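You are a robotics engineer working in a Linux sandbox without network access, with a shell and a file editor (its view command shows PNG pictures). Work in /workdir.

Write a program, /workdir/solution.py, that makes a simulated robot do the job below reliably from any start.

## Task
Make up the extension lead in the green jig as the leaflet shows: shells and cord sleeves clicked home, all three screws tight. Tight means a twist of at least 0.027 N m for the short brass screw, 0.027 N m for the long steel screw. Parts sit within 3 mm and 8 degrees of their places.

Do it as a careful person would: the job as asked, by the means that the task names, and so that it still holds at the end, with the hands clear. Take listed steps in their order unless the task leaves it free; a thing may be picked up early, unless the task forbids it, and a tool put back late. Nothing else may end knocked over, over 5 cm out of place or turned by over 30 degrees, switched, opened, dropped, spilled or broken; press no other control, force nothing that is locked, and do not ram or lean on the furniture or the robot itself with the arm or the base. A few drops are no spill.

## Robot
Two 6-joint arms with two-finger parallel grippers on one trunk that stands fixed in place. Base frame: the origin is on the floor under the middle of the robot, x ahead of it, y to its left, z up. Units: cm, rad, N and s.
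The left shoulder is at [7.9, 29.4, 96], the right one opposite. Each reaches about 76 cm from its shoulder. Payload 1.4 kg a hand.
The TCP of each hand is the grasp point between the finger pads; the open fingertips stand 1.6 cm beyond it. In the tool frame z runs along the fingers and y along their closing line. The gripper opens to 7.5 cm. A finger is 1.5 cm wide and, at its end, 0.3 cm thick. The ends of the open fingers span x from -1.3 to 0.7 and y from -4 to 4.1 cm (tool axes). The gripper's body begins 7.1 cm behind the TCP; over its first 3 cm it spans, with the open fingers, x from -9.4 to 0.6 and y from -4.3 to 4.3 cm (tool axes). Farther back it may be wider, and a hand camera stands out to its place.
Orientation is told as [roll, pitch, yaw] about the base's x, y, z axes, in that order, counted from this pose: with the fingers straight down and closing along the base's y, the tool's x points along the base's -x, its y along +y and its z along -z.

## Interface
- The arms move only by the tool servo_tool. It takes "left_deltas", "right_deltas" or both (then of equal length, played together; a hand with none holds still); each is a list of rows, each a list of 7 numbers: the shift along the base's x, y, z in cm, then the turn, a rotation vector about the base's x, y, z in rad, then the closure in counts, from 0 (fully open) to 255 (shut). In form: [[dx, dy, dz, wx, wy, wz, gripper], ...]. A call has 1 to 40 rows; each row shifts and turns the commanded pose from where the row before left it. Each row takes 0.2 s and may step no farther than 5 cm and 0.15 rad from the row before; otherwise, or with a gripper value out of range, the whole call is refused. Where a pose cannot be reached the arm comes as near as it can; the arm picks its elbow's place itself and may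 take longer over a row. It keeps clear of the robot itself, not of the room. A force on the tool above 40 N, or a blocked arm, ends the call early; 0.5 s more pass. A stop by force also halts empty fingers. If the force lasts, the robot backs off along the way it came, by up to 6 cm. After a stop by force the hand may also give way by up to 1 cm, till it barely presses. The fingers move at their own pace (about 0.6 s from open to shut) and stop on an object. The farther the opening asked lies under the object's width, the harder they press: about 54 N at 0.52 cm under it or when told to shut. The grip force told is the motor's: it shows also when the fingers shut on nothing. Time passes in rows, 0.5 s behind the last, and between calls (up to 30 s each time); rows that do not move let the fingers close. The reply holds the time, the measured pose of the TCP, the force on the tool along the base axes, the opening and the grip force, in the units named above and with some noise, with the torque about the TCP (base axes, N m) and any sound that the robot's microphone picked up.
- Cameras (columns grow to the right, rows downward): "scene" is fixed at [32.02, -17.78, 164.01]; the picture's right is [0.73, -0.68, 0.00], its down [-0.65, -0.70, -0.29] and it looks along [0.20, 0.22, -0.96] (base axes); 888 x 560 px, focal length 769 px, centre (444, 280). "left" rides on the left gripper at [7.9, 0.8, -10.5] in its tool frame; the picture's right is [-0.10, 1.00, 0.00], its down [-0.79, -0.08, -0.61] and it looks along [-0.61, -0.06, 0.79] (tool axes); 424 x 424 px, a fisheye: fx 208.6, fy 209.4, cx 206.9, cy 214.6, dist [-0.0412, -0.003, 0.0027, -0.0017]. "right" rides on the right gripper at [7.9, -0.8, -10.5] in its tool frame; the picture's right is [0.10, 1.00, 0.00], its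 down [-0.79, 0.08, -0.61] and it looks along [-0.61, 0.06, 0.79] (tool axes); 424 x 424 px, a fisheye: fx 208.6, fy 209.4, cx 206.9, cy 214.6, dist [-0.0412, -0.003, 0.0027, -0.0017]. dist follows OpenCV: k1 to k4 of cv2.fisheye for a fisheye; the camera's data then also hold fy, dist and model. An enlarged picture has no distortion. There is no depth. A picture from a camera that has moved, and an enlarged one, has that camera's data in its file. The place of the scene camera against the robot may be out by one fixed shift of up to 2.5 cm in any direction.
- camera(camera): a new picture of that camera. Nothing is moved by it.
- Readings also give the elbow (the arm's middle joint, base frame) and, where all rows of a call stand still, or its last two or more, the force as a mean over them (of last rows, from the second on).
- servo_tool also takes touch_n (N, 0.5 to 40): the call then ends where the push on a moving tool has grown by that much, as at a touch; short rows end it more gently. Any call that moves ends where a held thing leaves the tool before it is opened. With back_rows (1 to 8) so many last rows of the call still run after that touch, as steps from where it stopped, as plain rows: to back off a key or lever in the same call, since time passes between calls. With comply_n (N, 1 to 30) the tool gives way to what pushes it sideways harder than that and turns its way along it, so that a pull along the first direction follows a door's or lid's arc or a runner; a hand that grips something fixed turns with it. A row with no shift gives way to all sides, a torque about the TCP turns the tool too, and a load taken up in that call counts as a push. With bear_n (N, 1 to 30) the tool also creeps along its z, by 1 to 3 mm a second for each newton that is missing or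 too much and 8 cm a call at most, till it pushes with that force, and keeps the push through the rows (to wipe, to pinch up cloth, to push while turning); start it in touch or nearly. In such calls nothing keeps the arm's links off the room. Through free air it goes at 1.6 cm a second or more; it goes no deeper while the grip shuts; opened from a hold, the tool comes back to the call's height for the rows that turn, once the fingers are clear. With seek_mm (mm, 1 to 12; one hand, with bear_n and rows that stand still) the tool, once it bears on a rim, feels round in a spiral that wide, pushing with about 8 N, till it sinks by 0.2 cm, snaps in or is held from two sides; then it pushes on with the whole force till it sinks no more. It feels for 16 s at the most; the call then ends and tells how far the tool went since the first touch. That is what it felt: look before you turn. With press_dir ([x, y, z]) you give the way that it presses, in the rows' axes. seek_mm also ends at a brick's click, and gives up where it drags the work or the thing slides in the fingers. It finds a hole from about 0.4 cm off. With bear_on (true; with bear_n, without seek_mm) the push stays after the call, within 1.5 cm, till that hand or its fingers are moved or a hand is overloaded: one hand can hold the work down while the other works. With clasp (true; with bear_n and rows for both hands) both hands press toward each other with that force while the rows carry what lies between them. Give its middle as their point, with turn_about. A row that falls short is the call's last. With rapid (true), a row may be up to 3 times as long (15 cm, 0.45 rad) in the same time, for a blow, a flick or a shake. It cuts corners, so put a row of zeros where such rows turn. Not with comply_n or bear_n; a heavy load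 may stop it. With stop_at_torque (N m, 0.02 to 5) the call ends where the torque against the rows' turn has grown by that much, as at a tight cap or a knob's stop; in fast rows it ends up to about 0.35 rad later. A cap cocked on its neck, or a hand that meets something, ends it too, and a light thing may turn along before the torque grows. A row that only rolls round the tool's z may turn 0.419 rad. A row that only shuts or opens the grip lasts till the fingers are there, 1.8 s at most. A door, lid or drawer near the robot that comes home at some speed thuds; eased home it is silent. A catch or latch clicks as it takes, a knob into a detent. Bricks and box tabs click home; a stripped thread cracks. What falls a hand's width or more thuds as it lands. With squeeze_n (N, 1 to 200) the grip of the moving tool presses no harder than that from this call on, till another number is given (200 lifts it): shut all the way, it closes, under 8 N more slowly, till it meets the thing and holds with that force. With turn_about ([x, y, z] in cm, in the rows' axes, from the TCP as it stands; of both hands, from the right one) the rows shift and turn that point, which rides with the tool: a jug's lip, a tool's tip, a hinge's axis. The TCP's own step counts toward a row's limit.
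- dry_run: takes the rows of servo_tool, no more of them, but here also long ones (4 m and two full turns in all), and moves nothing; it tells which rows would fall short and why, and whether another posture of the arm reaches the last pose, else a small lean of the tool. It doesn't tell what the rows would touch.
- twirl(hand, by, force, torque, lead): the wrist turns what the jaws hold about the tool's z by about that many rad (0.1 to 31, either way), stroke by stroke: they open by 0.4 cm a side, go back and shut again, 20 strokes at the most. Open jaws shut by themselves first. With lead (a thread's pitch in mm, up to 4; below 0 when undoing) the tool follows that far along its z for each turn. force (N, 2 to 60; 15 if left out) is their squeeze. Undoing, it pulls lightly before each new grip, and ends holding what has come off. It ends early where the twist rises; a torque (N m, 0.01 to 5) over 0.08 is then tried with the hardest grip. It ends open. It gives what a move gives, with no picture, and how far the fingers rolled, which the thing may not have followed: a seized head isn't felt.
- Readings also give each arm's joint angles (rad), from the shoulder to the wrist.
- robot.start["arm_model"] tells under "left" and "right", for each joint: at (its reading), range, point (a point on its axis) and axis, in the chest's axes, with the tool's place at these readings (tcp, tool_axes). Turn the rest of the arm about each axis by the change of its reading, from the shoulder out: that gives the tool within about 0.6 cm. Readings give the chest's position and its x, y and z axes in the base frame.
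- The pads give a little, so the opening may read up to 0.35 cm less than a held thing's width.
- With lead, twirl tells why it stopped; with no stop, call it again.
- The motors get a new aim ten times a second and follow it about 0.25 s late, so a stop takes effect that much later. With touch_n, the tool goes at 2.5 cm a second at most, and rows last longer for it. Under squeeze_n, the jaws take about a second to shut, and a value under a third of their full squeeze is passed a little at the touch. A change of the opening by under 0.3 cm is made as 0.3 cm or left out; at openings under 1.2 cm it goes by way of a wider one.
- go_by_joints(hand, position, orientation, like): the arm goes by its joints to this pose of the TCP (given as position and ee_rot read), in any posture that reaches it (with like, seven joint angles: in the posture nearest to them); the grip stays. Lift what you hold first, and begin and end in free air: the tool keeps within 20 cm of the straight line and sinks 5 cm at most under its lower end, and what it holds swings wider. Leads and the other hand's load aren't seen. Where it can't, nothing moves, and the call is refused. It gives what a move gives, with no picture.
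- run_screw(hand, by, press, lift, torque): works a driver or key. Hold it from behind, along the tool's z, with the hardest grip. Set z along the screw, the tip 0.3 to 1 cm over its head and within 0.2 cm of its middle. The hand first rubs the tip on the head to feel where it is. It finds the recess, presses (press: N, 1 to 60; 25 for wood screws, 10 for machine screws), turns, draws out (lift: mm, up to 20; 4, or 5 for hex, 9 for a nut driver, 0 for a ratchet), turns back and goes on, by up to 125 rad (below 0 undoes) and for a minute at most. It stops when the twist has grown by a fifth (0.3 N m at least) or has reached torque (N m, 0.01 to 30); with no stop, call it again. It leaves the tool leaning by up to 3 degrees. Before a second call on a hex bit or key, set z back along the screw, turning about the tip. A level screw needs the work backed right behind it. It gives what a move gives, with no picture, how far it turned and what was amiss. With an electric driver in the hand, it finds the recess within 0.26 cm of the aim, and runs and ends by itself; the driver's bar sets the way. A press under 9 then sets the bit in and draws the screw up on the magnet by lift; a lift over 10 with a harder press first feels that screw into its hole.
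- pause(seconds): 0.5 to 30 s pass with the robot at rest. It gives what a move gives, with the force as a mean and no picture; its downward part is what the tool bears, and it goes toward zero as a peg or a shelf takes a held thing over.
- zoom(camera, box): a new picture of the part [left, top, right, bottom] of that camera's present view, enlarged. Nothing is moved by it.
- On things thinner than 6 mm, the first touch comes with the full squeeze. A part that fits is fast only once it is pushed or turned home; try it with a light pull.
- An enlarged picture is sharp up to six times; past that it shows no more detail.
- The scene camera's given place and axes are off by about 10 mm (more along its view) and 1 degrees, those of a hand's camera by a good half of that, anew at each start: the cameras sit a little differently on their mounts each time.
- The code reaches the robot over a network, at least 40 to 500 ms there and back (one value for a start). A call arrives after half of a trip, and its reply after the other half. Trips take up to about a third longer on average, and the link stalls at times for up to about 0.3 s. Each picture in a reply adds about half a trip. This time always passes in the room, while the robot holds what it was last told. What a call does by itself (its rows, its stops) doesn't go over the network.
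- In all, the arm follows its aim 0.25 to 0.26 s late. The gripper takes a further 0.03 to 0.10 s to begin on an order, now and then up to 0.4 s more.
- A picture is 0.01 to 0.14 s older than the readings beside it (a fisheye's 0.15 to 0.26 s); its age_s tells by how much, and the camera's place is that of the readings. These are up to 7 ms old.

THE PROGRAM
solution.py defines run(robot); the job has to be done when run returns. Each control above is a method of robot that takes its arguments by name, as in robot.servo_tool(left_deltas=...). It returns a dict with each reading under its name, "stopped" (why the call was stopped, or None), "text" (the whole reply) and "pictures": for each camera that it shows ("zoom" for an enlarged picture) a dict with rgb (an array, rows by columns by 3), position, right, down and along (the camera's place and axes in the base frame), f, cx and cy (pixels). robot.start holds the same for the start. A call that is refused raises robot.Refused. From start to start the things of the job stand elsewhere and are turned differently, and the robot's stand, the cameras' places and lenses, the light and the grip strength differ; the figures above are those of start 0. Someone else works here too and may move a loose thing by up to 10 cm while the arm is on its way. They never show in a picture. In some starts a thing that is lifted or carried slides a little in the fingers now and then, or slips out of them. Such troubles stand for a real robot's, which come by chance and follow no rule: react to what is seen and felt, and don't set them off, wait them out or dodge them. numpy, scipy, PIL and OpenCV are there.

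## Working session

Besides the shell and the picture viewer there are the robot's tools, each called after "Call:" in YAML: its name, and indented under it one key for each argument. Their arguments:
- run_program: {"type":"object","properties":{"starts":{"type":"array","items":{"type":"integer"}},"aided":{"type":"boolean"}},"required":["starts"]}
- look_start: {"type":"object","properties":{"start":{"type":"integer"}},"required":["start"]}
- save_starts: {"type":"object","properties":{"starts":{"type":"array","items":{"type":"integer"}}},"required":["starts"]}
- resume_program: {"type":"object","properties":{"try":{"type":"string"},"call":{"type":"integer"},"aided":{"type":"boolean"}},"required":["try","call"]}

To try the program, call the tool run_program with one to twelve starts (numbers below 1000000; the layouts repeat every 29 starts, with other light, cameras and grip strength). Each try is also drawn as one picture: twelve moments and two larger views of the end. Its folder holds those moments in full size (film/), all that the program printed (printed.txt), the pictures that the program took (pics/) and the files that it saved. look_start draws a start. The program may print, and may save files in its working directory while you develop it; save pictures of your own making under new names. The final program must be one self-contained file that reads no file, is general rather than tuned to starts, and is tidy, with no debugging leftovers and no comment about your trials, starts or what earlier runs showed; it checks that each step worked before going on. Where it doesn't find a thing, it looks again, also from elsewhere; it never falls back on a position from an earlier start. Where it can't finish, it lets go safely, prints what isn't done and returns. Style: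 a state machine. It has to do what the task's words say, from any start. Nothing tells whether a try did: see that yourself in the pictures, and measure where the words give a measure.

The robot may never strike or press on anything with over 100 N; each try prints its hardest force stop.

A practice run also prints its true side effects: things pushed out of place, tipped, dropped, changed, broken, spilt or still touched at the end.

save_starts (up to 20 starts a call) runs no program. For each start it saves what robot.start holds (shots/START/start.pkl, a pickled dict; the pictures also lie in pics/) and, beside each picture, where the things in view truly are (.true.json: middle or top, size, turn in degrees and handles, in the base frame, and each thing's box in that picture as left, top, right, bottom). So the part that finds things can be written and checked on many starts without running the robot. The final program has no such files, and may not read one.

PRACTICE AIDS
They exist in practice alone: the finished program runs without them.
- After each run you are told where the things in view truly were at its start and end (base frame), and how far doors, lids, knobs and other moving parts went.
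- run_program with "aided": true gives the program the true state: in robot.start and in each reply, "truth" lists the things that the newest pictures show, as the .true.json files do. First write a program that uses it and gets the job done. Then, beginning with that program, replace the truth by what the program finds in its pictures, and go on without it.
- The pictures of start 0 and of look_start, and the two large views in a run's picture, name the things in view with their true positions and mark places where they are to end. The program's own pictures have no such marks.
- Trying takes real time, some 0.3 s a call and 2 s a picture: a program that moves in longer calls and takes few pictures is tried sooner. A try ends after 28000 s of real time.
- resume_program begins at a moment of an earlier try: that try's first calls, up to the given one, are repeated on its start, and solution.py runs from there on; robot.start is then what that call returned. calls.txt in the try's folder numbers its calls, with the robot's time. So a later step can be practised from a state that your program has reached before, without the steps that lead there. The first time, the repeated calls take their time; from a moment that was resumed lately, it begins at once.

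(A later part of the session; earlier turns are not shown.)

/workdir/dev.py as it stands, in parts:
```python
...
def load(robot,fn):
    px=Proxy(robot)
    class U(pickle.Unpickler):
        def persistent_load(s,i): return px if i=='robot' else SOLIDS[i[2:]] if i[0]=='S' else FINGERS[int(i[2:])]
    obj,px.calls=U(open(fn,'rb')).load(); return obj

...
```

```bash
cd /workdir/src; cat handling.py plan.py detect.py; cd ..; cat exp.py dev.py solution.py replay.py show.py t4.py
```

```text
from search import *

# ---------------------------------------------------------------- taking parts up and putting them down

HOVER = 2.2


class Lost(Stuck):
    """A part is not where it was thought to be."""


class Hold:
    """An arm with a grip on a part at some pose: the hand's pose there, the opening to come and go with, the cost."""

    def __init__(self, arm, grip, T, opening, cost):
        self.arm, self.grip, self.T, self.opening, self.cost = arm, grip, T, opening, cost


def way_out(T):
    """Upward, but along the faces of the fingers."""
    return unit(UP - T[2, 1] * T[:3, 1])


def backed(T, distance):
    return shift(*distance * way_out(T)) @ T


def strain(arm, *poses):
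    """A cost for coming near the arm's limits at these poses; infinite beyond them."""
    cost = 0.0
    for T in poses:
        q = arm.joints_for(T)
        if slack(q) < 0.04 or q[2] < 0.42:
            return np.inf
        cost = max(cost, 0.4 / np.sin(min(q[2] - FORE_BEND, 1.5)) - 0.4 + 3 * max(0, 0.12 - slack(q)))
    return cost


class Handling(Finder):
    def hold(self, arm, part, P, grip, drops=(0,)):
        """The Hold for this grip on the part if it were at P (or so little above it), or None."""
        if grip.T[:3, 2] @ P[2, :3] > -0.4 or strain(arm, P @ grip.T, raised(P @ grip.T, HOVER)) == np.inf:
            return None
        things = self.obstacles(part)
        for drop in drops:
            T = raised(P @ grip.T, drop)
            if gap(arm.solids(T, grip.width), things, 0.1) < 0.05:
                continue
            beside = things + [Body(raised(P, drop), part.solid)]
            rooms = [(min(gap(arm.solids(backed(T, h), grip.width + 2 * margin), beside, 0.3) for h in (0, 0.8, 1.7)), margin)
                     for margin in (0.55, 0.35, 0.22)]
            room, margin = max(rooms, key=lambda r: r[0] + 0.15 * r[1])
            if room > 0.04:
                cost = strain(arm, T, raised(T, HOVER)) + 4 * max(0, 0.2 - room) + (0.55 - margin) + 1.5 * drop
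                return Hold(arm, grip, T, grip.width + 2 * margin, cost)
        return None

    def sight(self, arms, part, radius=None, also=(), point=None):
        """Look from one or both hands at a part that should be about where it is known to be, and place it better."""
        point, radius = part.middle if point is None else point, radius or part.solid.radius + 1.5
        shots, cov = [(arm, arm.picture(point, radius)) for arm in arms], part.cov
        for search in (False, True):
            fit = self.fit(shots, [part, *also], search)
            if len(shots) > 1 and fit.share(None, shots[1][1]) < 0.35:
                fit.undo()
                shots = shots[:1]
                fit = self.fit(shots, [part, *also], search)
            if fit.share() > 0.38 and fit.share(part) > 0.42:
                self.accept(fit)
                return fit
            fit.undo()
            part.doubt((0.4, 0.4, 0.1, 0.03, 0.03, 0.15), pose(None, part.middle))
        part.cov = cov
        raise Lost("the %s is not where it was" % part.kind)

    def eyes(self, arm, part, P, T):
        """The hands that watch the part at P while this hand is at T."""
        points = apply(P, part.solid.outline[::len(part.solid.outline) // 40])
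        return [arm] + [self.other(arm)] * self.post_spotter(arm, apply(P, part.solid.middle), T, points)

    def pick(self, part, hold, squeeze=25):
        arm, grip = hold.arm, hold.grip
        arm.grip(hold.opening)
        self.go(arm, backed(part.world @ grip.T, HOVER))
        eyes = self.eyes(arm, part, part.world, part.world @ grip.T)
        arm.settle(backed(part.world @ grip.T, HOVER - 0.4), within=(0.25, 0.25, 0.3), angle=0.03)
        part.doubt((0.06, 0.06, 0.02, 0.01, 0.01, 0.02), pose(None, part.middle))
        self.sight(eyes, part)
        arm.settle(backed(part.world @ grip.T, 0.8), within=(0.1, 0.1, 0.15), angle=0.02)
        self.sight(eyes, part)
        arm.settle(part.world @ grip.T, within=(0.07, 0.07, 0.05), angle=0.02)
        off = twist(inv(part.world @ grip.T) @ arm.T)
        arm.grip(0, squeeze)
        self.note("shut", off, arm.width, grip.width, arm.grip_force)
        if not -0.4 < arm.width - grip.width < 0.2:
            arm.grip(hold.opening)
            arm.glide(shift(*HOVER * way_out(arm.T)))
            raise Lost("the fingers missed the %s" % part.kind)
        part.parent, part.T, arm.held = arm.hand, inv(grip.T @ motion(off * (1, 0, 1, 0.5, 1, 0))), part
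        part.doubt((0.07, 0.03, 0.07, 0.03, 0.03, 0.015), arm.T @ shift(0, 0, TIP_Z), anew=True)
        arm.glide(shift(0, 0, HOVER + 0.8), step=0.4)
        self.sight(eyes, part)

    def let_go(self, arm, opening, onto=None):
        part, arm.held = arm.held, None
        part.attach(onto)
        arm.grip(opening)
        arm.glide(shift(*(HOVER + 0.4) * way_out(arm.T)), step=0.4)
        part.doubt((0.1, 0.1, 0.15, 0.04, 0.04, 0.04), pose(None, part.middle), anew=True)

    def put(self, hold, onto, seat, mouth):
        """Lower the held part onto its seat on another body; it begins to enter at the mouth's height above it."""
        arm = hold.arm
        part, drop = arm.held, hold.T[2, 3] - (onto.world @ seat @ hold.grip.T)[2, 3]

        def aim(height):
            return raised(onto.world @ seat, height) @ inv(part.T)

        def point():
            return apply(part.T, part.solid.middle)

        self.go(arm, aim(mouth + 1.2))
        eyes = self.eyes(arm, part, raised(onto.world @ seat, mouth), aim(mouth))
        arm.settle(aim(mouth + 0.7), point(), within=(0.25, 0.25, 0.25), angle=0.03)
        self.sight(eyes, part, also=[onto])
        arm.settle(aim(mouth + 0.2), point(), within=(0.06, 0.06, 0.1))
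        self.sight(eyes, part, also=[onto])
        arm.settle(aim(mouth + 0.1), point(), within=(0.05, 0.05, 0.15))
        arm.lower(aim(drop + 0.1), point())
        self.note("put", arm.miss(aim(drop), point()), arm.force)
        self.let_go(arm, hold.opening, onto)
        part.T = seat
        self.sight(eyes, part, also=[onto])
        self.note("seat", part.kind, twist(inv(seat) @ part.T))

    def presser(self, spot, *but):
        """The arm, and its pose and fingertip's point, for pressing on a spot with shut fingers."""
        def judge(item):
            cost, arm, T, point = item
            room = gap(arm.solids(raised(T, 0.1), 0.0), self.obstacles(*but), 0.3)
            return room > 0.03 and (cost + 2 * (0.3 - room), (arm, T, point))

        options = []
        for arm, yaw, pitch in product(self.arms.values(), np.radians(np.arange(0, 360, 30)), np.radians([0, -12, 12, -24, 24])):
            R, point = rz(yaw) @ DOWN @ ry(pitch), pad_point(pitch, 0.03)
            T = pose(R, spot - R @ point)
            cost = strain(arm, T, raised(T, HOVER)) + 3 * (pitch - 0.1) ** 2
            if cost < np.inf:
                cost += 0.1 * np.abs(arm.joints_for(T) - arm.q).sum() + max(0, 0.35 - slack(arm.joints_for(T)))
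                options.append((cost, (cost, arm, T, point)))
        return cheapest(options, judge)[1]

    def press(self, part, spot, forces):
        """Press straight down on a spot of a part (its own axes) with shut fingers; tells whether it clicked."""
        arm, T, point = self.presser(apply(part.world, spot), part)
        arm.grip(0, 15)
        self.go(arm, raised(T, 1.6))
        self.sight([arm], part)
        T = shift(*apply(part.world, spot) - apply(T, point)) @ T
        arm.settle(raised(T, 0.7), point, within=(0.1, 0.1, 0.3), angle=0.03)
        arm.lower(raised(T, -0.1), point, 0.1)
        led, clicked = np.zeros(6), False
        for force in forces:
            step = arm.give(-force * UP, point) - led
            led += step
            arm.lead(step, 5, 2)
            self.note("press", force, arm.force, arm.miss(T, point), arm.reply["text"].split("chest axes")[-1][60:])
        arm.lead(-led, 6)
        arm.glide(shift(0, 0, HOVER + 0.8), step=0.4)
        return arm
from handling import *

# ---------------------------------------------------------------- choosing grips and ways

MAP_CORNER, MAP_CELL = np.array([-60.0, -22.0]), 0.2
FLIP = pose(rz(np.pi))


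class Goal:
    """Where a kind of part belongs on another body.

    It begins to enter at the mouth's height above its seat, and may be let go by up to the drop above it.
    """

    def __init__(self, kind, onto, seats, mouth, drop):
        self.kind, self.onto, self.seats, self.mouth = kind, onto, seats, mouth
        self.drops = np.arange(0, drop + 0.01, 0.1)


def reach(arm, P, grip):
    """What a grip on a part at P costs at the least."""
    T = P @ grip.T
    return np.inf if T[2, 2] > -0.4 else strain(arm, T, raised(T, HOVER))


def resting(kind):
    """The pose in which a part is laid on a level place at the origin, ready to be taken for its seat."""
    R = np.eye(3)
    if "screw" in kind:
        R = ry(-np.pi / 2 - 0.09)
    if kind == "prong":
        R = ry(-0.16)
    corners = SOLIDS[kind].corners @ R.T
    return pose(R, -np.r_[(corners.min(0) + corners.max(0))[:2] / 2, corners[:, 2].min()])


class Planner(Handling):
    def heights(self, *but):
        """A function that tells the height of the highest known thing at each point."""
        grid = np.full((220, 500), TABLE_Z, np.float32)
        pieces = [apply(b.world, piece) for b in self.obstacles(self.room, *but) for piece in b.solid.pieces]
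        for corners in sorted(pieces, key=lambda c: c[:, 2].max()):
            outline = cv2.convexHull(np.round((corners[:, :2] - MAP_CORNER) / MAP_CELL).astype(np.int32))
            cv2.fillConvexPoly(grid, outline, float(corners[:, 2].max()))

        def height(points):
            cells = np.clip(np.round((np.asarray(points)[..., :2] - MAP_CORNER) / MAP_CELL).astype(int), 0, (499, 219))
            return grid[cells[..., 1], cells[..., 0]]
        return height

    def stages(self, part):
        """Poses, each with a cost, in which the part could lie free and level on the board or the jig."""
        height, rest = self.heights(part), resting(part.kind)
        half = apply(rest, part.solid.corners).max(0)[:2]
        grid = np.array(list(product(*(np.linspace(-1, 1, int(4 * h) + 8) for h in half), [0])))
        poses = []
        for yaw in np.radians(np.arange(0, 360, 30)):
            spots = np.array(list(product(np.arange(-29, 4.1, 0.5), np.arange(-9.5, 6.1, 0.5), [0])))
            spots[:, 2] = height(spots)
            def levels(size):
                return height(spots[:, None] + (grid * np.r_[size, 0]) @ rz(yaw).T) - spots[:, 2:]

            around = [levels(half + margin) for margin in (0.3, 0.7, 1.1, 1.5)]
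            room = sum((level.max(1) < 0.05) * (0.5 + 0.5 * (level.min(1) > -0.05)) for level in around)
            room *= (np.abs(levels(np.maximum(0.7 * half, np.minimum(half + 0.6, 1.2)))).max(1) < 0.05)
            room *= (np.abs(spots[:, 2]) < 0.1) | (np.abs(spots[:, 2] - JIG_SEAT) < 0.1)
            cost, taken = 0.3 * (4 - room) + 0.2 * (spots[:, 2] < 1), []
            for k in np.argsort(cost):
                if room[k] and len(taken) < 5 and all(np.linalg.norm(spots[k] - spot) > 6 for spot in taken):
                    taken.append(spots[k])
                    poses.append((cost[k], pose(rz(yaw), spots[k]) @ rest))
        return poses

    def holds(self, part, poses, drops=(0,), count=10):
        """The cheapest few Holds of each arm on the part at any of the poses."""
        found = []
        for arm in self.arms.values():
            options = [(grip.cost + reach(arm, P, grip), P, grip) for P in poses for grip in GRIPS[part.kind]]
            options = sorted((o for o in options if o[0] < np.inf), key=lambda o: o[0])
            found += islice(filter(None, (self.hold(arm, part, P, grip, drops) for _, P, grip in options)), count)
        return found

    def finish(self, arm, part, grip, goal):
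        """The cost, Hold and seat for seating the part with this grip."""
        options = [(self.hold(arm, part, goal.onto.world @ seat, grip, goal.drops), seat) for seat in goal.seats]
        return min(((hold.cost, hold, seat) for hold, seat in options if hold), key=lambda o: o[0], default=(np.inf, None, None))

    def direct(self, part, goal):
        """The cost and the Hold for taking the part where it lies and seating it with the same grip."""
        def judge(item):
            pick = self.hold(item[0], part, part.world, item[1])
            return pick and (item[1].cost + pick.cost + self.finish(item[0], part, item[1], goal)[0], pick)

        options = [(grip.cost + reach(arm, part.world, grip) + min(reach(arm, goal.onto.world @ seat, grip) for seat in goal.seats),
                    (arm, grip)) for arm in self.arms.values() for grip in GRIPS[part.kind]]
        return cheapest(options, judge)

    def staged(self, part, picks, finishers):
        """The cost of laying the part down with one of the picks, so that one of the finishers can take it;
        and that pick, with its Hold at the place and the part's pose there."""
        def ranked(holds, P):
            return [(h.cost + h.grip.cost + reach(h.arm, P, h.grip), (h, P)) for h in holds]

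        def judge_hold(drops):
            def judge(item):
                first, P = item
                then = self.hold(first.arm, part, P, first.grip, drops)
                return then and (first.cost + first.grip.cost + then.cost, (first, then, P))
            return judge

        def judge(item):
            cost, P = item
            lay = cheapest(ranked(picks, P), judge_hold(np.arange(0, 0.7, 0.1)))
            return lay[1] and (cost + lay[0] + cheapest(ranked(finishers, P), judge_hold((0,)))[0], lay[1])

        if not picks or not finishers:
            return np.inf, None
        return cheapest([(cost + sum(min(r[0] for r in ranked(holds, P)) for holds in (picks, finishers)), (cost, P))
                         for cost, P in self.stages(part)], judge)
from cell import *

# ---------------------------------------------------------------- finding loose parts in a picture

SIDE, OVER = rx(np.pi / 2), rx(np.pi)
RESTS = {
    "prong": (ry(-0.16), SIDE, SIDE.T, OVER), "rail": (np.eye(3), SIDE, OVER),
    "steel screw": (ry(-np.pi / 2 - 0.09),), "brass screw": (ry(-np.pi / 2 - 0.11),),
    "cream upper shell": (np.eye(3), OVER),
}


def lying(kind, R):
    """The pose of a part, turned like that, that lies on a level place with its middle over the origin."""
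    solid = SOLIDS[kind]
    return pose(R, -np.r_[(R @ solid.middle)[:2], (solid.corners @ R[2]).min()])


def silhouette(shot, pieces, grow=0):
    mask = np.zeros(shot.rgb.shape[:2], np.uint8)
    back = inv(shot.camera.world)
    for corners in pieces:
        if apply(back, corners)[:, 2].min() > 1:
            cv2.fillConvexPoly(mask, cv2.convexHull(np.round(shot.project(corners) * 4).astype(np.int32)), 1, shift=2)
    return cv2.dilate(mask, cv2.getStructuringElement(cv2.MORPH_ELLIPSE, (2 * grow + 1,) * 2))


def placed(*bodies):
    return [apply(body.world, piece) for body in bodies for piece in body.solid.pieces]


def bins(normals):
    return np.round(np.arctan2(normals[:, 1], normals[:, 0]) / np.pi * 8).astype(int) % 8


def strange_edges(shot, outlined, covered):
    """At half size, for each of eight directions: the edges of the picture that no known thing accounts for."""
    gx, gy = (cv2.Sobel(shot.image, cv2.CV_32F, *d, ksize=3) / 8 for d in ((1, 0), (0, 1)))
    xx, xy, yy = (cv2.GaussianBlur((a * b).sum(2), (0, 0), 1.0) for a, b in ((gx, gx), (gx, gy), (gy, gy)))
    total = xx + yy + 2 * EDGE_CONTRAST ** 2
    known = np.zeros((8, *total.shape), np.uint8)
    for body in outlined:
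        e = Edges(shot, body, outlined + covered, 3000)
        u, v = np.round(e.pixels).astype(int).T
        for k in (-1, 0, 1):
            known[(bins(e.normals) + k) % 8, v, u] = 1
    hidden, maps = silhouette(shot, placed(*covered), 4), []
    for k, angle in enumerate(np.arange(8) * np.pi / 4):
        match = np.maximum((xx - yy) * np.cos(angle) + 2 * xy * np.sin(angle), 0) / total
        match = np.where(cv2.dilate(known[k], np.ones((7, 7), np.uint8)) | hidden, 0.03, match ** 2).astype(np.float32)
        maps.append(np.sqrt(cv2.GaussianBlur(match, (0, 0), 2.0)[::2, ::2]))
    return np.array(maps)


def template(shot, solid, T, count=70):
    """Some of the solid's edge points in the picture, about its middle's: offsets, direction bins and weights."""
    eye = apply(inv(T), shot.camera.world[:3, 3])
    index = solid.facing(eye)
    index = index[np.linspace(0, len(index) - 1, min(len(index), 2 * count)).astype(int)]
    index = index[~solid.hides(eye, solid.points[index])]
    points = apply(T, solid.points[index])
    pixels = shot.project(points)
    t = shot.project(points + 0.01 * solid.tangents[index] @ T[:3, :3].T) - pixels
    weights = np.linalg.norm(t, axis=1) * solid.weights[index]
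    ray = eye - solid.points[index]
    weights *= np.where(((ray * solid.n1[index]).sum(1) > 0) == ((ray * solid.n2[index]).sum(1) > 0), 0.4, 1)
    return pixels - shot.project(apply(T, solid.middle)), bins(np.c_[-t[:, 1], t[:, 0]]), weights / weights.sum()


def matches(shot, maps, kind, tile, span, count):
    """The best few (score, pixel of the middle, rotation) for a kind of part within a span (cm) of the tile's middle."""
    solid, pad = SOLIDS[kind], 110
    corners = shot.project(tile + box(-span, span, -span, span, 0, 0)) / 2
    low, high = (np.clip(c, 0, maps.shape[1]).astype(int) for c in (corners.min(0), corners.max(0)))
    maps = np.pad(maps, ((0, 0), (pad, pad), (pad, pad)), constant_values=0.15)
    turn = np.pi if kind in ("rail", "cream upper shell") else 2 * np.pi
    steps = int(turn * solid.radius / 0.33)
    best, which, tried = np.zeros((high - low)[::-1], np.float32), np.zeros((high - low)[::-1], int), []
    if not best.size:
        return []
    for R, yaw in product(RESTS[kind], np.arange(steps) * turn / steps):
        offsets, directions, weights = template(shot, solid, pose(rz(yaw), tile) @ lying(kind, R))
        score = np.zeros_like(best)
        for (u, v), k, w in zip(np.clip(np.round(offsets / 2), -pad, pad).astype(int) + low + pad, directions, weights):
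            cv2.scaleAdd(maps[k, v:v + best.shape[0], u:u + best.shape[1]], w, score, score)
        which[score > best] = len(tried)
        np.maximum(best, score, out=best)
        tried.append(rz(yaw) @ R)
    peaks = np.argwhere(best >= cv2.dilate(best, np.ones((13, 13), np.uint8)))
    peaks = sorted(map(tuple, peaks), key=lambda p: -best[p])[:count]
    return [(float(best[p]), 2.0 * (low + p[::-1]), tried[which[p]]) for p in peaks]
from dev import *
def startup(cell,fingers=True):
    L,R=cell.arms['left'],cell.arms['right']
    R.follow([PARKED]); cell.register(L); L.follow([PARKED]); cell.register(R)
    P={k:Part(k,T) for k,T in HOMES.items()}; cell.parts+=P.values(); cell.P=P
    for p in P.values(): p.doubt((.05,.05,.03,.01,.01,.01))
    cell.learn_arm(R,[(0,0,0),(12,0,0),(-12,-3,0),(0,0,0)]); cell.learn_arm(L,[(-14,-3,0),(-26,-3,0),(-4,-3,0),(-20,-4,0)])
    for arm in (L,R): log(tw(inv(arm.base)),np.degrees(arm.errors[:6]))
    if fingers:
        for arm in (L,R): cell.calibrate_fingers(arm)
def gdesc(h): 
    T=h.T; return '%s tilt=%s x=%s open=%.2f cost=%.2f gT=%s'%(h.arm.side,np.degrees(np.arcsin(T[2,:2])).round(0),T[:2,0].round(1),h.opening,h.cost,h.grip.T[:3,3].round(2))
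def do(cell,part,goal,squeeze=25):
  for k in range(2):
    t=time.time(); c,pick=cell.direct(part,goal); stage=None
    if c>1.8:
        c2,r=cell.staged(part,cell.holds(part,[part.world]),cell.holds(part,[goal.onto.world@s for s in goal.seats],goal.drops))
        if c2+1.5<c: pick,stage=r[0],r
    log('plan',part.kind,c,time.time()-t,gdesc(pick),stage and tw(stage[2]))
    cell.pick(part,pick,squeeze)
    g=Grip(inv(part.T),pick.grip.width); log('in hand',tw(inv(pick.grip.T)@g.T))
    if stage: cell.put(stage[1],cell.board,stage[2],0.6); continue
    c,hold,seat=cell.finish(pick.arm,part,pick.grip,goal); log(gdesc(hold))
    cell.put(hold,goal.onto,seat,goal.mouth); break

def resume(robot,run,name):
    return load(robot,glob.glob('/workdir/runs/*'+run+'*')[-1]+'/cp_%s.pkl'%name)
def views(cell,arm,point,radius,n=3,dist=15,free=(),rays=None):
    rays=rays or []; point=np.array(point,float)
    for k in range(n):
        c,T=cell.vantage(arm,point,dist,rays)
        if T is None: break
        cell.go(arm,T); rays.append(unit(point-arm.camera.world[:3,3])); cell.look(arm,point,radius,free)
        for b in free: log(short(b),tw(b.T),np.sqrt(np.diag(b.cov)))

def goals(cell):
    P=cell.P
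    return dict(cl=Goal('cream lower shell',cell.jig,[shift(0,BLOCK_Y,JIG_SEAT)],1.25,.6),wl=Goal('white lower shell',cell.jig,[shift(PLUG_X,PLUG_Y,JIG_SEAT)],1.05,.5),
      cu=Goal('cream upper shell',P['cream lower shell'],[shift(0,0,BLOCK_SEAM)],.45,.3),wu=Goal('white upper shell',P['white lower shell'],[shift(0,0,PLUG_SEAM)],.45,.3))
"""development harness: logging, overlays, checkpoints"""
import os
os.environ['OMP_NUM_THREADS']='1'; os.environ['OPENBLAS_NUM_THREADS']='1'
import sys; sys.path.insert(0,'/workdir'); sys.path.insert(0,'/workdir/src')
from dbg import *
from plan import *
cv2.setNumThreads(1)
LOG=None; N=[0]; ROB=[None]; T0=time.time()
def log(*a):
    global LOG
    if LOG is None: LOG=open('log.txt','w'); os.makedirs('dbg',exist_ok=True)
    print('[%d %.0fs]'%(ROB[0].calls if ROB[0] else 0,ROB[0].t if ROB[0] else 0),*[(np.round(x,3) if isinstance(x,(float,np.floating,np.ndarray)) else x) for x in a],file=LOG,flush=True)
class Proxy:
    def __init__(s,r,calls=0): s.r=r; s.start=r.start; s.calls=calls; s.t=0; s.Refused=r.Refused; s.truth={}; s.see(r.start); ROB[0]=s
    def see(s,r):
        s.t=r.get('time_s',s.t)
        if r.get('truth'): s.last_truth=r['truth']
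    def __getattr__(s,k):
        if k.startswith('__') or k in('r','last_truth'): raise AttributeError(k)
        def f(**a):
            r=getattr(s.r,k)(**a); s.calls+=1; s.see(r)
            if r.get('stopped'): log('STOPPED',r['stopped'])
            for l in r['text'].split('\n'):
                if 'sound' in l or 'heard' in l or 'click' in l or 'thud' in l or 'crack' in l: log('SOUND',l[:200])
            return r
        return f
def short(b): return getattr(b,'kind','f' if b.solid in FINGERS.values() else 'hand')
def note(self,what,*a):
    if len(a)>=2 and isinstance(a[1],Fit):
        arm,fit=a[:2]; N[0]+=1
        seen=list(dict.fromkeys(r[0] for r in fit.tally)); L=fit.lengths
        log(what,'#%d'%N[0],arm.side[0],'/'.join('%.2f'%fit.share(None,v[0]) for v in fit.views),'u2=%.0f'%(fit.u@fit.u),' '.join('%s:%.2f/%d'%(short(b).replace(' shell','').replace(' ','_'),fit.share(b),L(b)[1]) for b in seen if b in fit.free[:2] or short(b) in ('jig','f')),'|',' '.join(short(b)[0]+':'+','.join('%.2f'%v if k<3 else '%.1f'%v for k,v in enumerate(tw(inv(s)@b.T))) for s,b in list(zip(fit.start,fit.free))[:3] if not any(b is v[0].camera for v in fit.views) and np.abs(tw(inv(s)@b.T)).max()>0 or what=='camera'),*a[2:])
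        ims=[overlay(sh,seen,scr,label='#%d %s %.2f'%(N[0],what,fit.share())) for sh,seen,scr in fit.views]
        Image.fromarray(np.hstack(ims)).save('dbg/%04d.jpg'%N[0],quality=92)
    elif what!='travel': log(what,*a)
Cell.note=note
def snap(cell,point,half=74,name=''):
    """scene camera zoom near a board point, for my own eyes"""
    r=cell.robot; p=r.start['pictures'].get('scene') or cell.scene; cell.scene=p
    d=apply(inv(cell.arms['right'].base),point)-p['position']; z=d@p['along']; u,v=p['f']*(d@p['right'])/z+p['cx'],p['f']*(d@p['down'])/z+p['cy']
    h=int(half*.63); u=int(np.clip(u,half,888-half)); v=int(np.clip(v,h,560-h)); N[0]+=1
    q=r.zoom(camera='scene',box=[u-half,v-h,u+half,v+h]); Image.fromarray(q['pictures']['zoom']['rgb']).save('dbg/%04d.jpg'%N[0],quality=92); log('snap #%d'%N[0],name); return q
class Pk(pickle.Pickler):
    def persistent_id(s,o):
        if isinstance(o,Proxy): return 'robot'
        if isinstance(o,Solid):
            for k,v in SOLIDS.items():
                if v is o: return 'S:'+k
            for k,v in FINGERS.items():
                if v is o: return 'F:%d'%k
def save(obj,name):
    log('CHECKPOINT',name); Pk(open('cp_%s.pkl'%name,'wb')).dump((obj,ROB[0].calls))
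def load(robot,fn):
    px=Proxy(robot)
    class U(pickle.Unpickler):
        def persistent_load(s,i): return px if i=='robot' else SOLIDS[i[2:]] if i[0]=='S' else FINGERS[int(i[2:])]
    obj,px.calls=U(open(fn,'rb')).load(); return obj

TR=None
_send=Arm.send
def send(self,commands,**o):
    global TR
    if TR is None: TR=open('trace.txt','w')
    pt=(0,0,TIP_Z); c0,r0=apply(self.base@self.command,pt),apply(self.base@self.read,pt); q0=self.q; R0=self.read; C0=self.command
    res=_send(self,commands,**o)
    c1,r1=apply(self.base@self.command,pt),apply(self.base@self.read,pt); f=lambda v,n=2:' '.join('%*.*f'%(n+4,n,x) for x in v)
    qc=inverse(self.side,self.command); qc=self.q if qc is None else qc
    print('%d %s n%-2d cmd %s | got %s | lag %s | F %s | qlag %s | at %s w%.2f'%(ROB[0].calls,self.side[0],len(commands),f(c1-c0),f(r1-r0),f(c1-r1),f(self.force,1),f(np.degrees(qc-self.q)),f(apply(self.T,pt)),self.width),o or '',res or '',file=TR,flush=True)
    return res
Arm.send=send
import sys; sys.path.insert(0,'/workdir')
from exp import *
def run(robot):
    cell=Planner(Proxy(robot)); startup(cell); log('real',time.time()-T0)
    cell.shots=cell.scan([t for t in TILES if -45<t[0]<0 and -11<t[1]<7]); log('real',time.time()-T0)
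    save(cell,'scan')
from dev import *
class Fake:
    """plays a run's recorded zooms back in order"""
    Refused=Exception
    def __init__(s,run):
        n=int(run.split('start')[1]); s.start=pickle.load(open('/workdir/shots/%d/start.pkl'%n,'rb')); s.f=sorted(glob.glob(run+'/pics/*_zoom.png')); s.k=0
    def zoom(s,camera,box):
        s.k+=1; return dict(pictures=dict(zoom=load_pic(s.f[s.k-1])),text='')
def fake_cell(run,cls=Handling):
    os.makedirs('/workdir/runs_off/dbg',exist_ok=True); os.chdir('/workdir/runs_off')
    cell=cls(Proxy(Fake(run)))
    for arm in cell.arms.values():
        def grip(o,sq=None,arm=arm):
            arm.width=o
            for b,sg in zip(arm.fingers,(1,-1)): b.T=shift(0,sg*o/2,0)
        arm.grip=grip
    return cell
if __name__=='__main__':
    cell=fake_cell(sys.argv[1]); L,R=cell.arms['left'],cell.arms['right']
    for arm in (L,R): t=time.time(); cell.calibrate_camera(arm); log(time.time()-t)
    t=time.time(); cell.find_board(R); log(time.time()-t,tw(inv(R.base)))
    for arm in [R]*4+[L]*4:
        t=time.time(); cell.look(arm,np.zeros(3),9,search=True); log(time.time()-t,tw(inv(arm.base)),np.degrees(arm.errors[:6]))
def offline(run,name):
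    run=glob.glob('/workdir/runs/*'+run+'*')[-1]; os.makedirs('/workdir/runs_off/dbg',exist_ok=True); os.chdir('/workdir/runs_off')
    return load(Fake(run),run+'/cp_%s.pkl'%name)
import sys,glob
from dbg import *
run=sys.argv[1]; run=sorted(glob.glob('/workdir/runs/*'))[-1] if run=='-' else glob.glob('/workdir/runs/*'+run+'*')[-1]
cols=int(sys.argv[2]); ims=[]
for a in sys.argv[3:]:
    for n in (range(int(a.split('-')[0]),int(a.split('-')[1])+1) if '-' in a else [int(a)]):
        im=np.array(Image.open(run+'/dbg/%04d.jpg'%n))
        if im.shape[0]==424: ims+=[im[:,k:k+424] for k in range(0,im.shape[1],424)]
        else: ims.append(cv2.resize(im[:,164:724],(424,424),interpolation=cv2.INTER_AREA))
grid(ims,cols,'/workdir/pics/a.png')
from replay import *
from detect import *
def colour(shot):
    im=np.log(cv2.resize(cv2.GaussianBlur(shot.rgb.astype(np.float32),(0,0),1.0),None,fx=.5,fy=.5,interpolation=cv2.INTER_AREA)+25)
    return im@np.array([[.33,1.2,.9],[.33,0,-1.8],[.33,-1.2,.9]],np.float32)
def odd(c,r):
    r=int(r); p=cv2.copyMakeBorder(c,r,r,r,r,cv2.BORDER_REFLECT); n=len(c); best=np.full(c.shape[:2],9,np.float32)
    for a in np.arange(0,2*np.pi,2.2/r):
        u,v=int(round(r+r*np.cos(a))),int(round(r+r*np.sin(a))); d=c-p[v:v+n,u:u+n]
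        np.minimum(best,cv2.transform(d*d,np.ones((1,3))),out=best)
    return np.sqrt(best)
if __name__=='__main__':
  ims=[]
  for run,ts in (('028_start2',[(-36,-2),(-28,6),(-28,-10),(-20,-10)]),('029_start0',[(-28,-2),(-12,-2),(-28,-10),(-36,-2)]),('029_start8',[(-20,-2),(-20,6)]),('029_start6',[(-36,-2),(-28,-2)])):
    cell=offline(run,'scan')
    for tile,shot in cell.shots:
        if tuple(tile[:2]) in ts:
            t=time.time(); o=odd(colour(shot),14*1.7); print(time.time()-t)
            ims+=[cv2.resize(shot.rgb,(300,300),interpolation=cv2.INTER_AREA),cv2.resize(np.repeat(np.clip(o*1000,0,255).astype(np.uint8)[...,None],3,2),(300,300))]
  grid(ims,6,'/workdir/pics/a.png')
```

```bash
cd /workdir; python3 - <<'E'
import json,glob
for s in range(20):
    d=json.load(open(glob.glob('shots/%d/pics/*scene.true.json'%s)[0]))
    L=d if isinstance(d,list) else d.get('things',d)
    if s==0:
        for t in L:
            if 'screw' in t['name'] or 'jig' in t['name']: print({k:v for k,v in t.items() if k!='box'})
    j=[t for t in L if 'jig' in t['name']][0]; print(s,j.get('middle') or j.get('top'),end=' | ')
E
tail -3 runs/027_start0/calls.txt | cut -c1-150; cat dbg.py
```

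```text
{'name': 'long steel screw', 'centre': [55.1, 21.5, 73.2], 'size': [0.6, 0.6, 1.8], 'yaw': 63.0, 'tilt': 84, 'foot_top_z': [72.8, 73.6]}
{'name': 'long steel screw', 'centre': [42.3, 21.3, 72.2], 'size': [0.6, 0.6, 1.8], 'yaw': 157.0, 'tilt': 85, 'foot_top_z': [71.7, 72.7]}
{'name': 'yellow flat screwdriver', 'centre': [60.1, 21.8, 79.7], 'size': [2.1, 2.1, 13.4], 'yaw': -90.0, 'tilt': 2, 'foot_top_z': [73.0, 86.4]}
{'name': 'green jig', 'centre': [53.8, -7.0, 74.4], 'size': [15.0, 12.4, 2.8], 'yaw': -90.0, 'tilt': 0, 'foot_top_z': [73.0, 75.8]}
0 None | 1 None | 2 None | 3 None | 4 None | 5 None | 6 None | 7 None | 8 None | 9 None | 10 None | 264 482.9 s servo_tool
265 485.5 s servo_tool
266 485.6 s zoom
import sys; sys.path.insert(0,'/workdir/src')
from hand import *
import pickle,json,glob,time
from PIL import Image
np.set_printoptions(precision=3,suppress=True,linewidth=170)
COL=[(255,0,0),(0,60,255),(0,255,0),(255,0,255),(0,255,255),(255,255,0)]
def overlay(shot,bodies,screens=None,scale=1,gamma=.8,label=None):
    im=cv2.resize(np.ascontiguousarray(shot.rgb),None,fx=scale,fy=scale,interpolation=cv2.INTER_CUBIC); im=(255*(im/255.)**gamma).astype(np.uint8)
    for k,b in enumerate(bodies):
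        if b.solid is None or not len(b.solid.points): continue
        for p in (Edges(shot,b,bodies if screens is None else screens,1500).pixels+.5)*scale-.5:
            x,y=int(round(p[0])),int(round(p[1]))
            if 0<=x<im.shape[1] and 0<=y<im.shape[0]: im[y,x]=COL[k%6]
    if label: cv2.putText(im,label,(3,14),0,.45,(0,0,0),3,cv2.LINE_AA); cv2.putText(im,label,(3,14),0,.45,(255,255,255),1,cv2.LINE_AA)
    return im
def grid(ims,cols,fn):
    h=max(i.shape[0] for i in ims); w=max(i.shape[1] for i in ims)
    W=np.zeros((h*((len(ims)+cols-1)//cols),w*cols,3),np.uint8)
    for k,i in enumerate(ims): W[k//cols*h:k//cols*h+i.shape[0],k%cols*w:k%cols*w+i.shape[1]]=i
    Image.fromarray(W).save(fn)
def load_pic(fn):
    d=json.load(open(fn[:-4]+'.json')); d['rgb']=np.array(Image.open(fn).convert('RGB'))
    return d
def tw(T): t=twist(T); return np.r_[t[:3],np.degrees(t[3:])].round(2)Traceback (most recent call last):
  File "<stdin>", line 8, in <module>
IndexError: list index out of range
```

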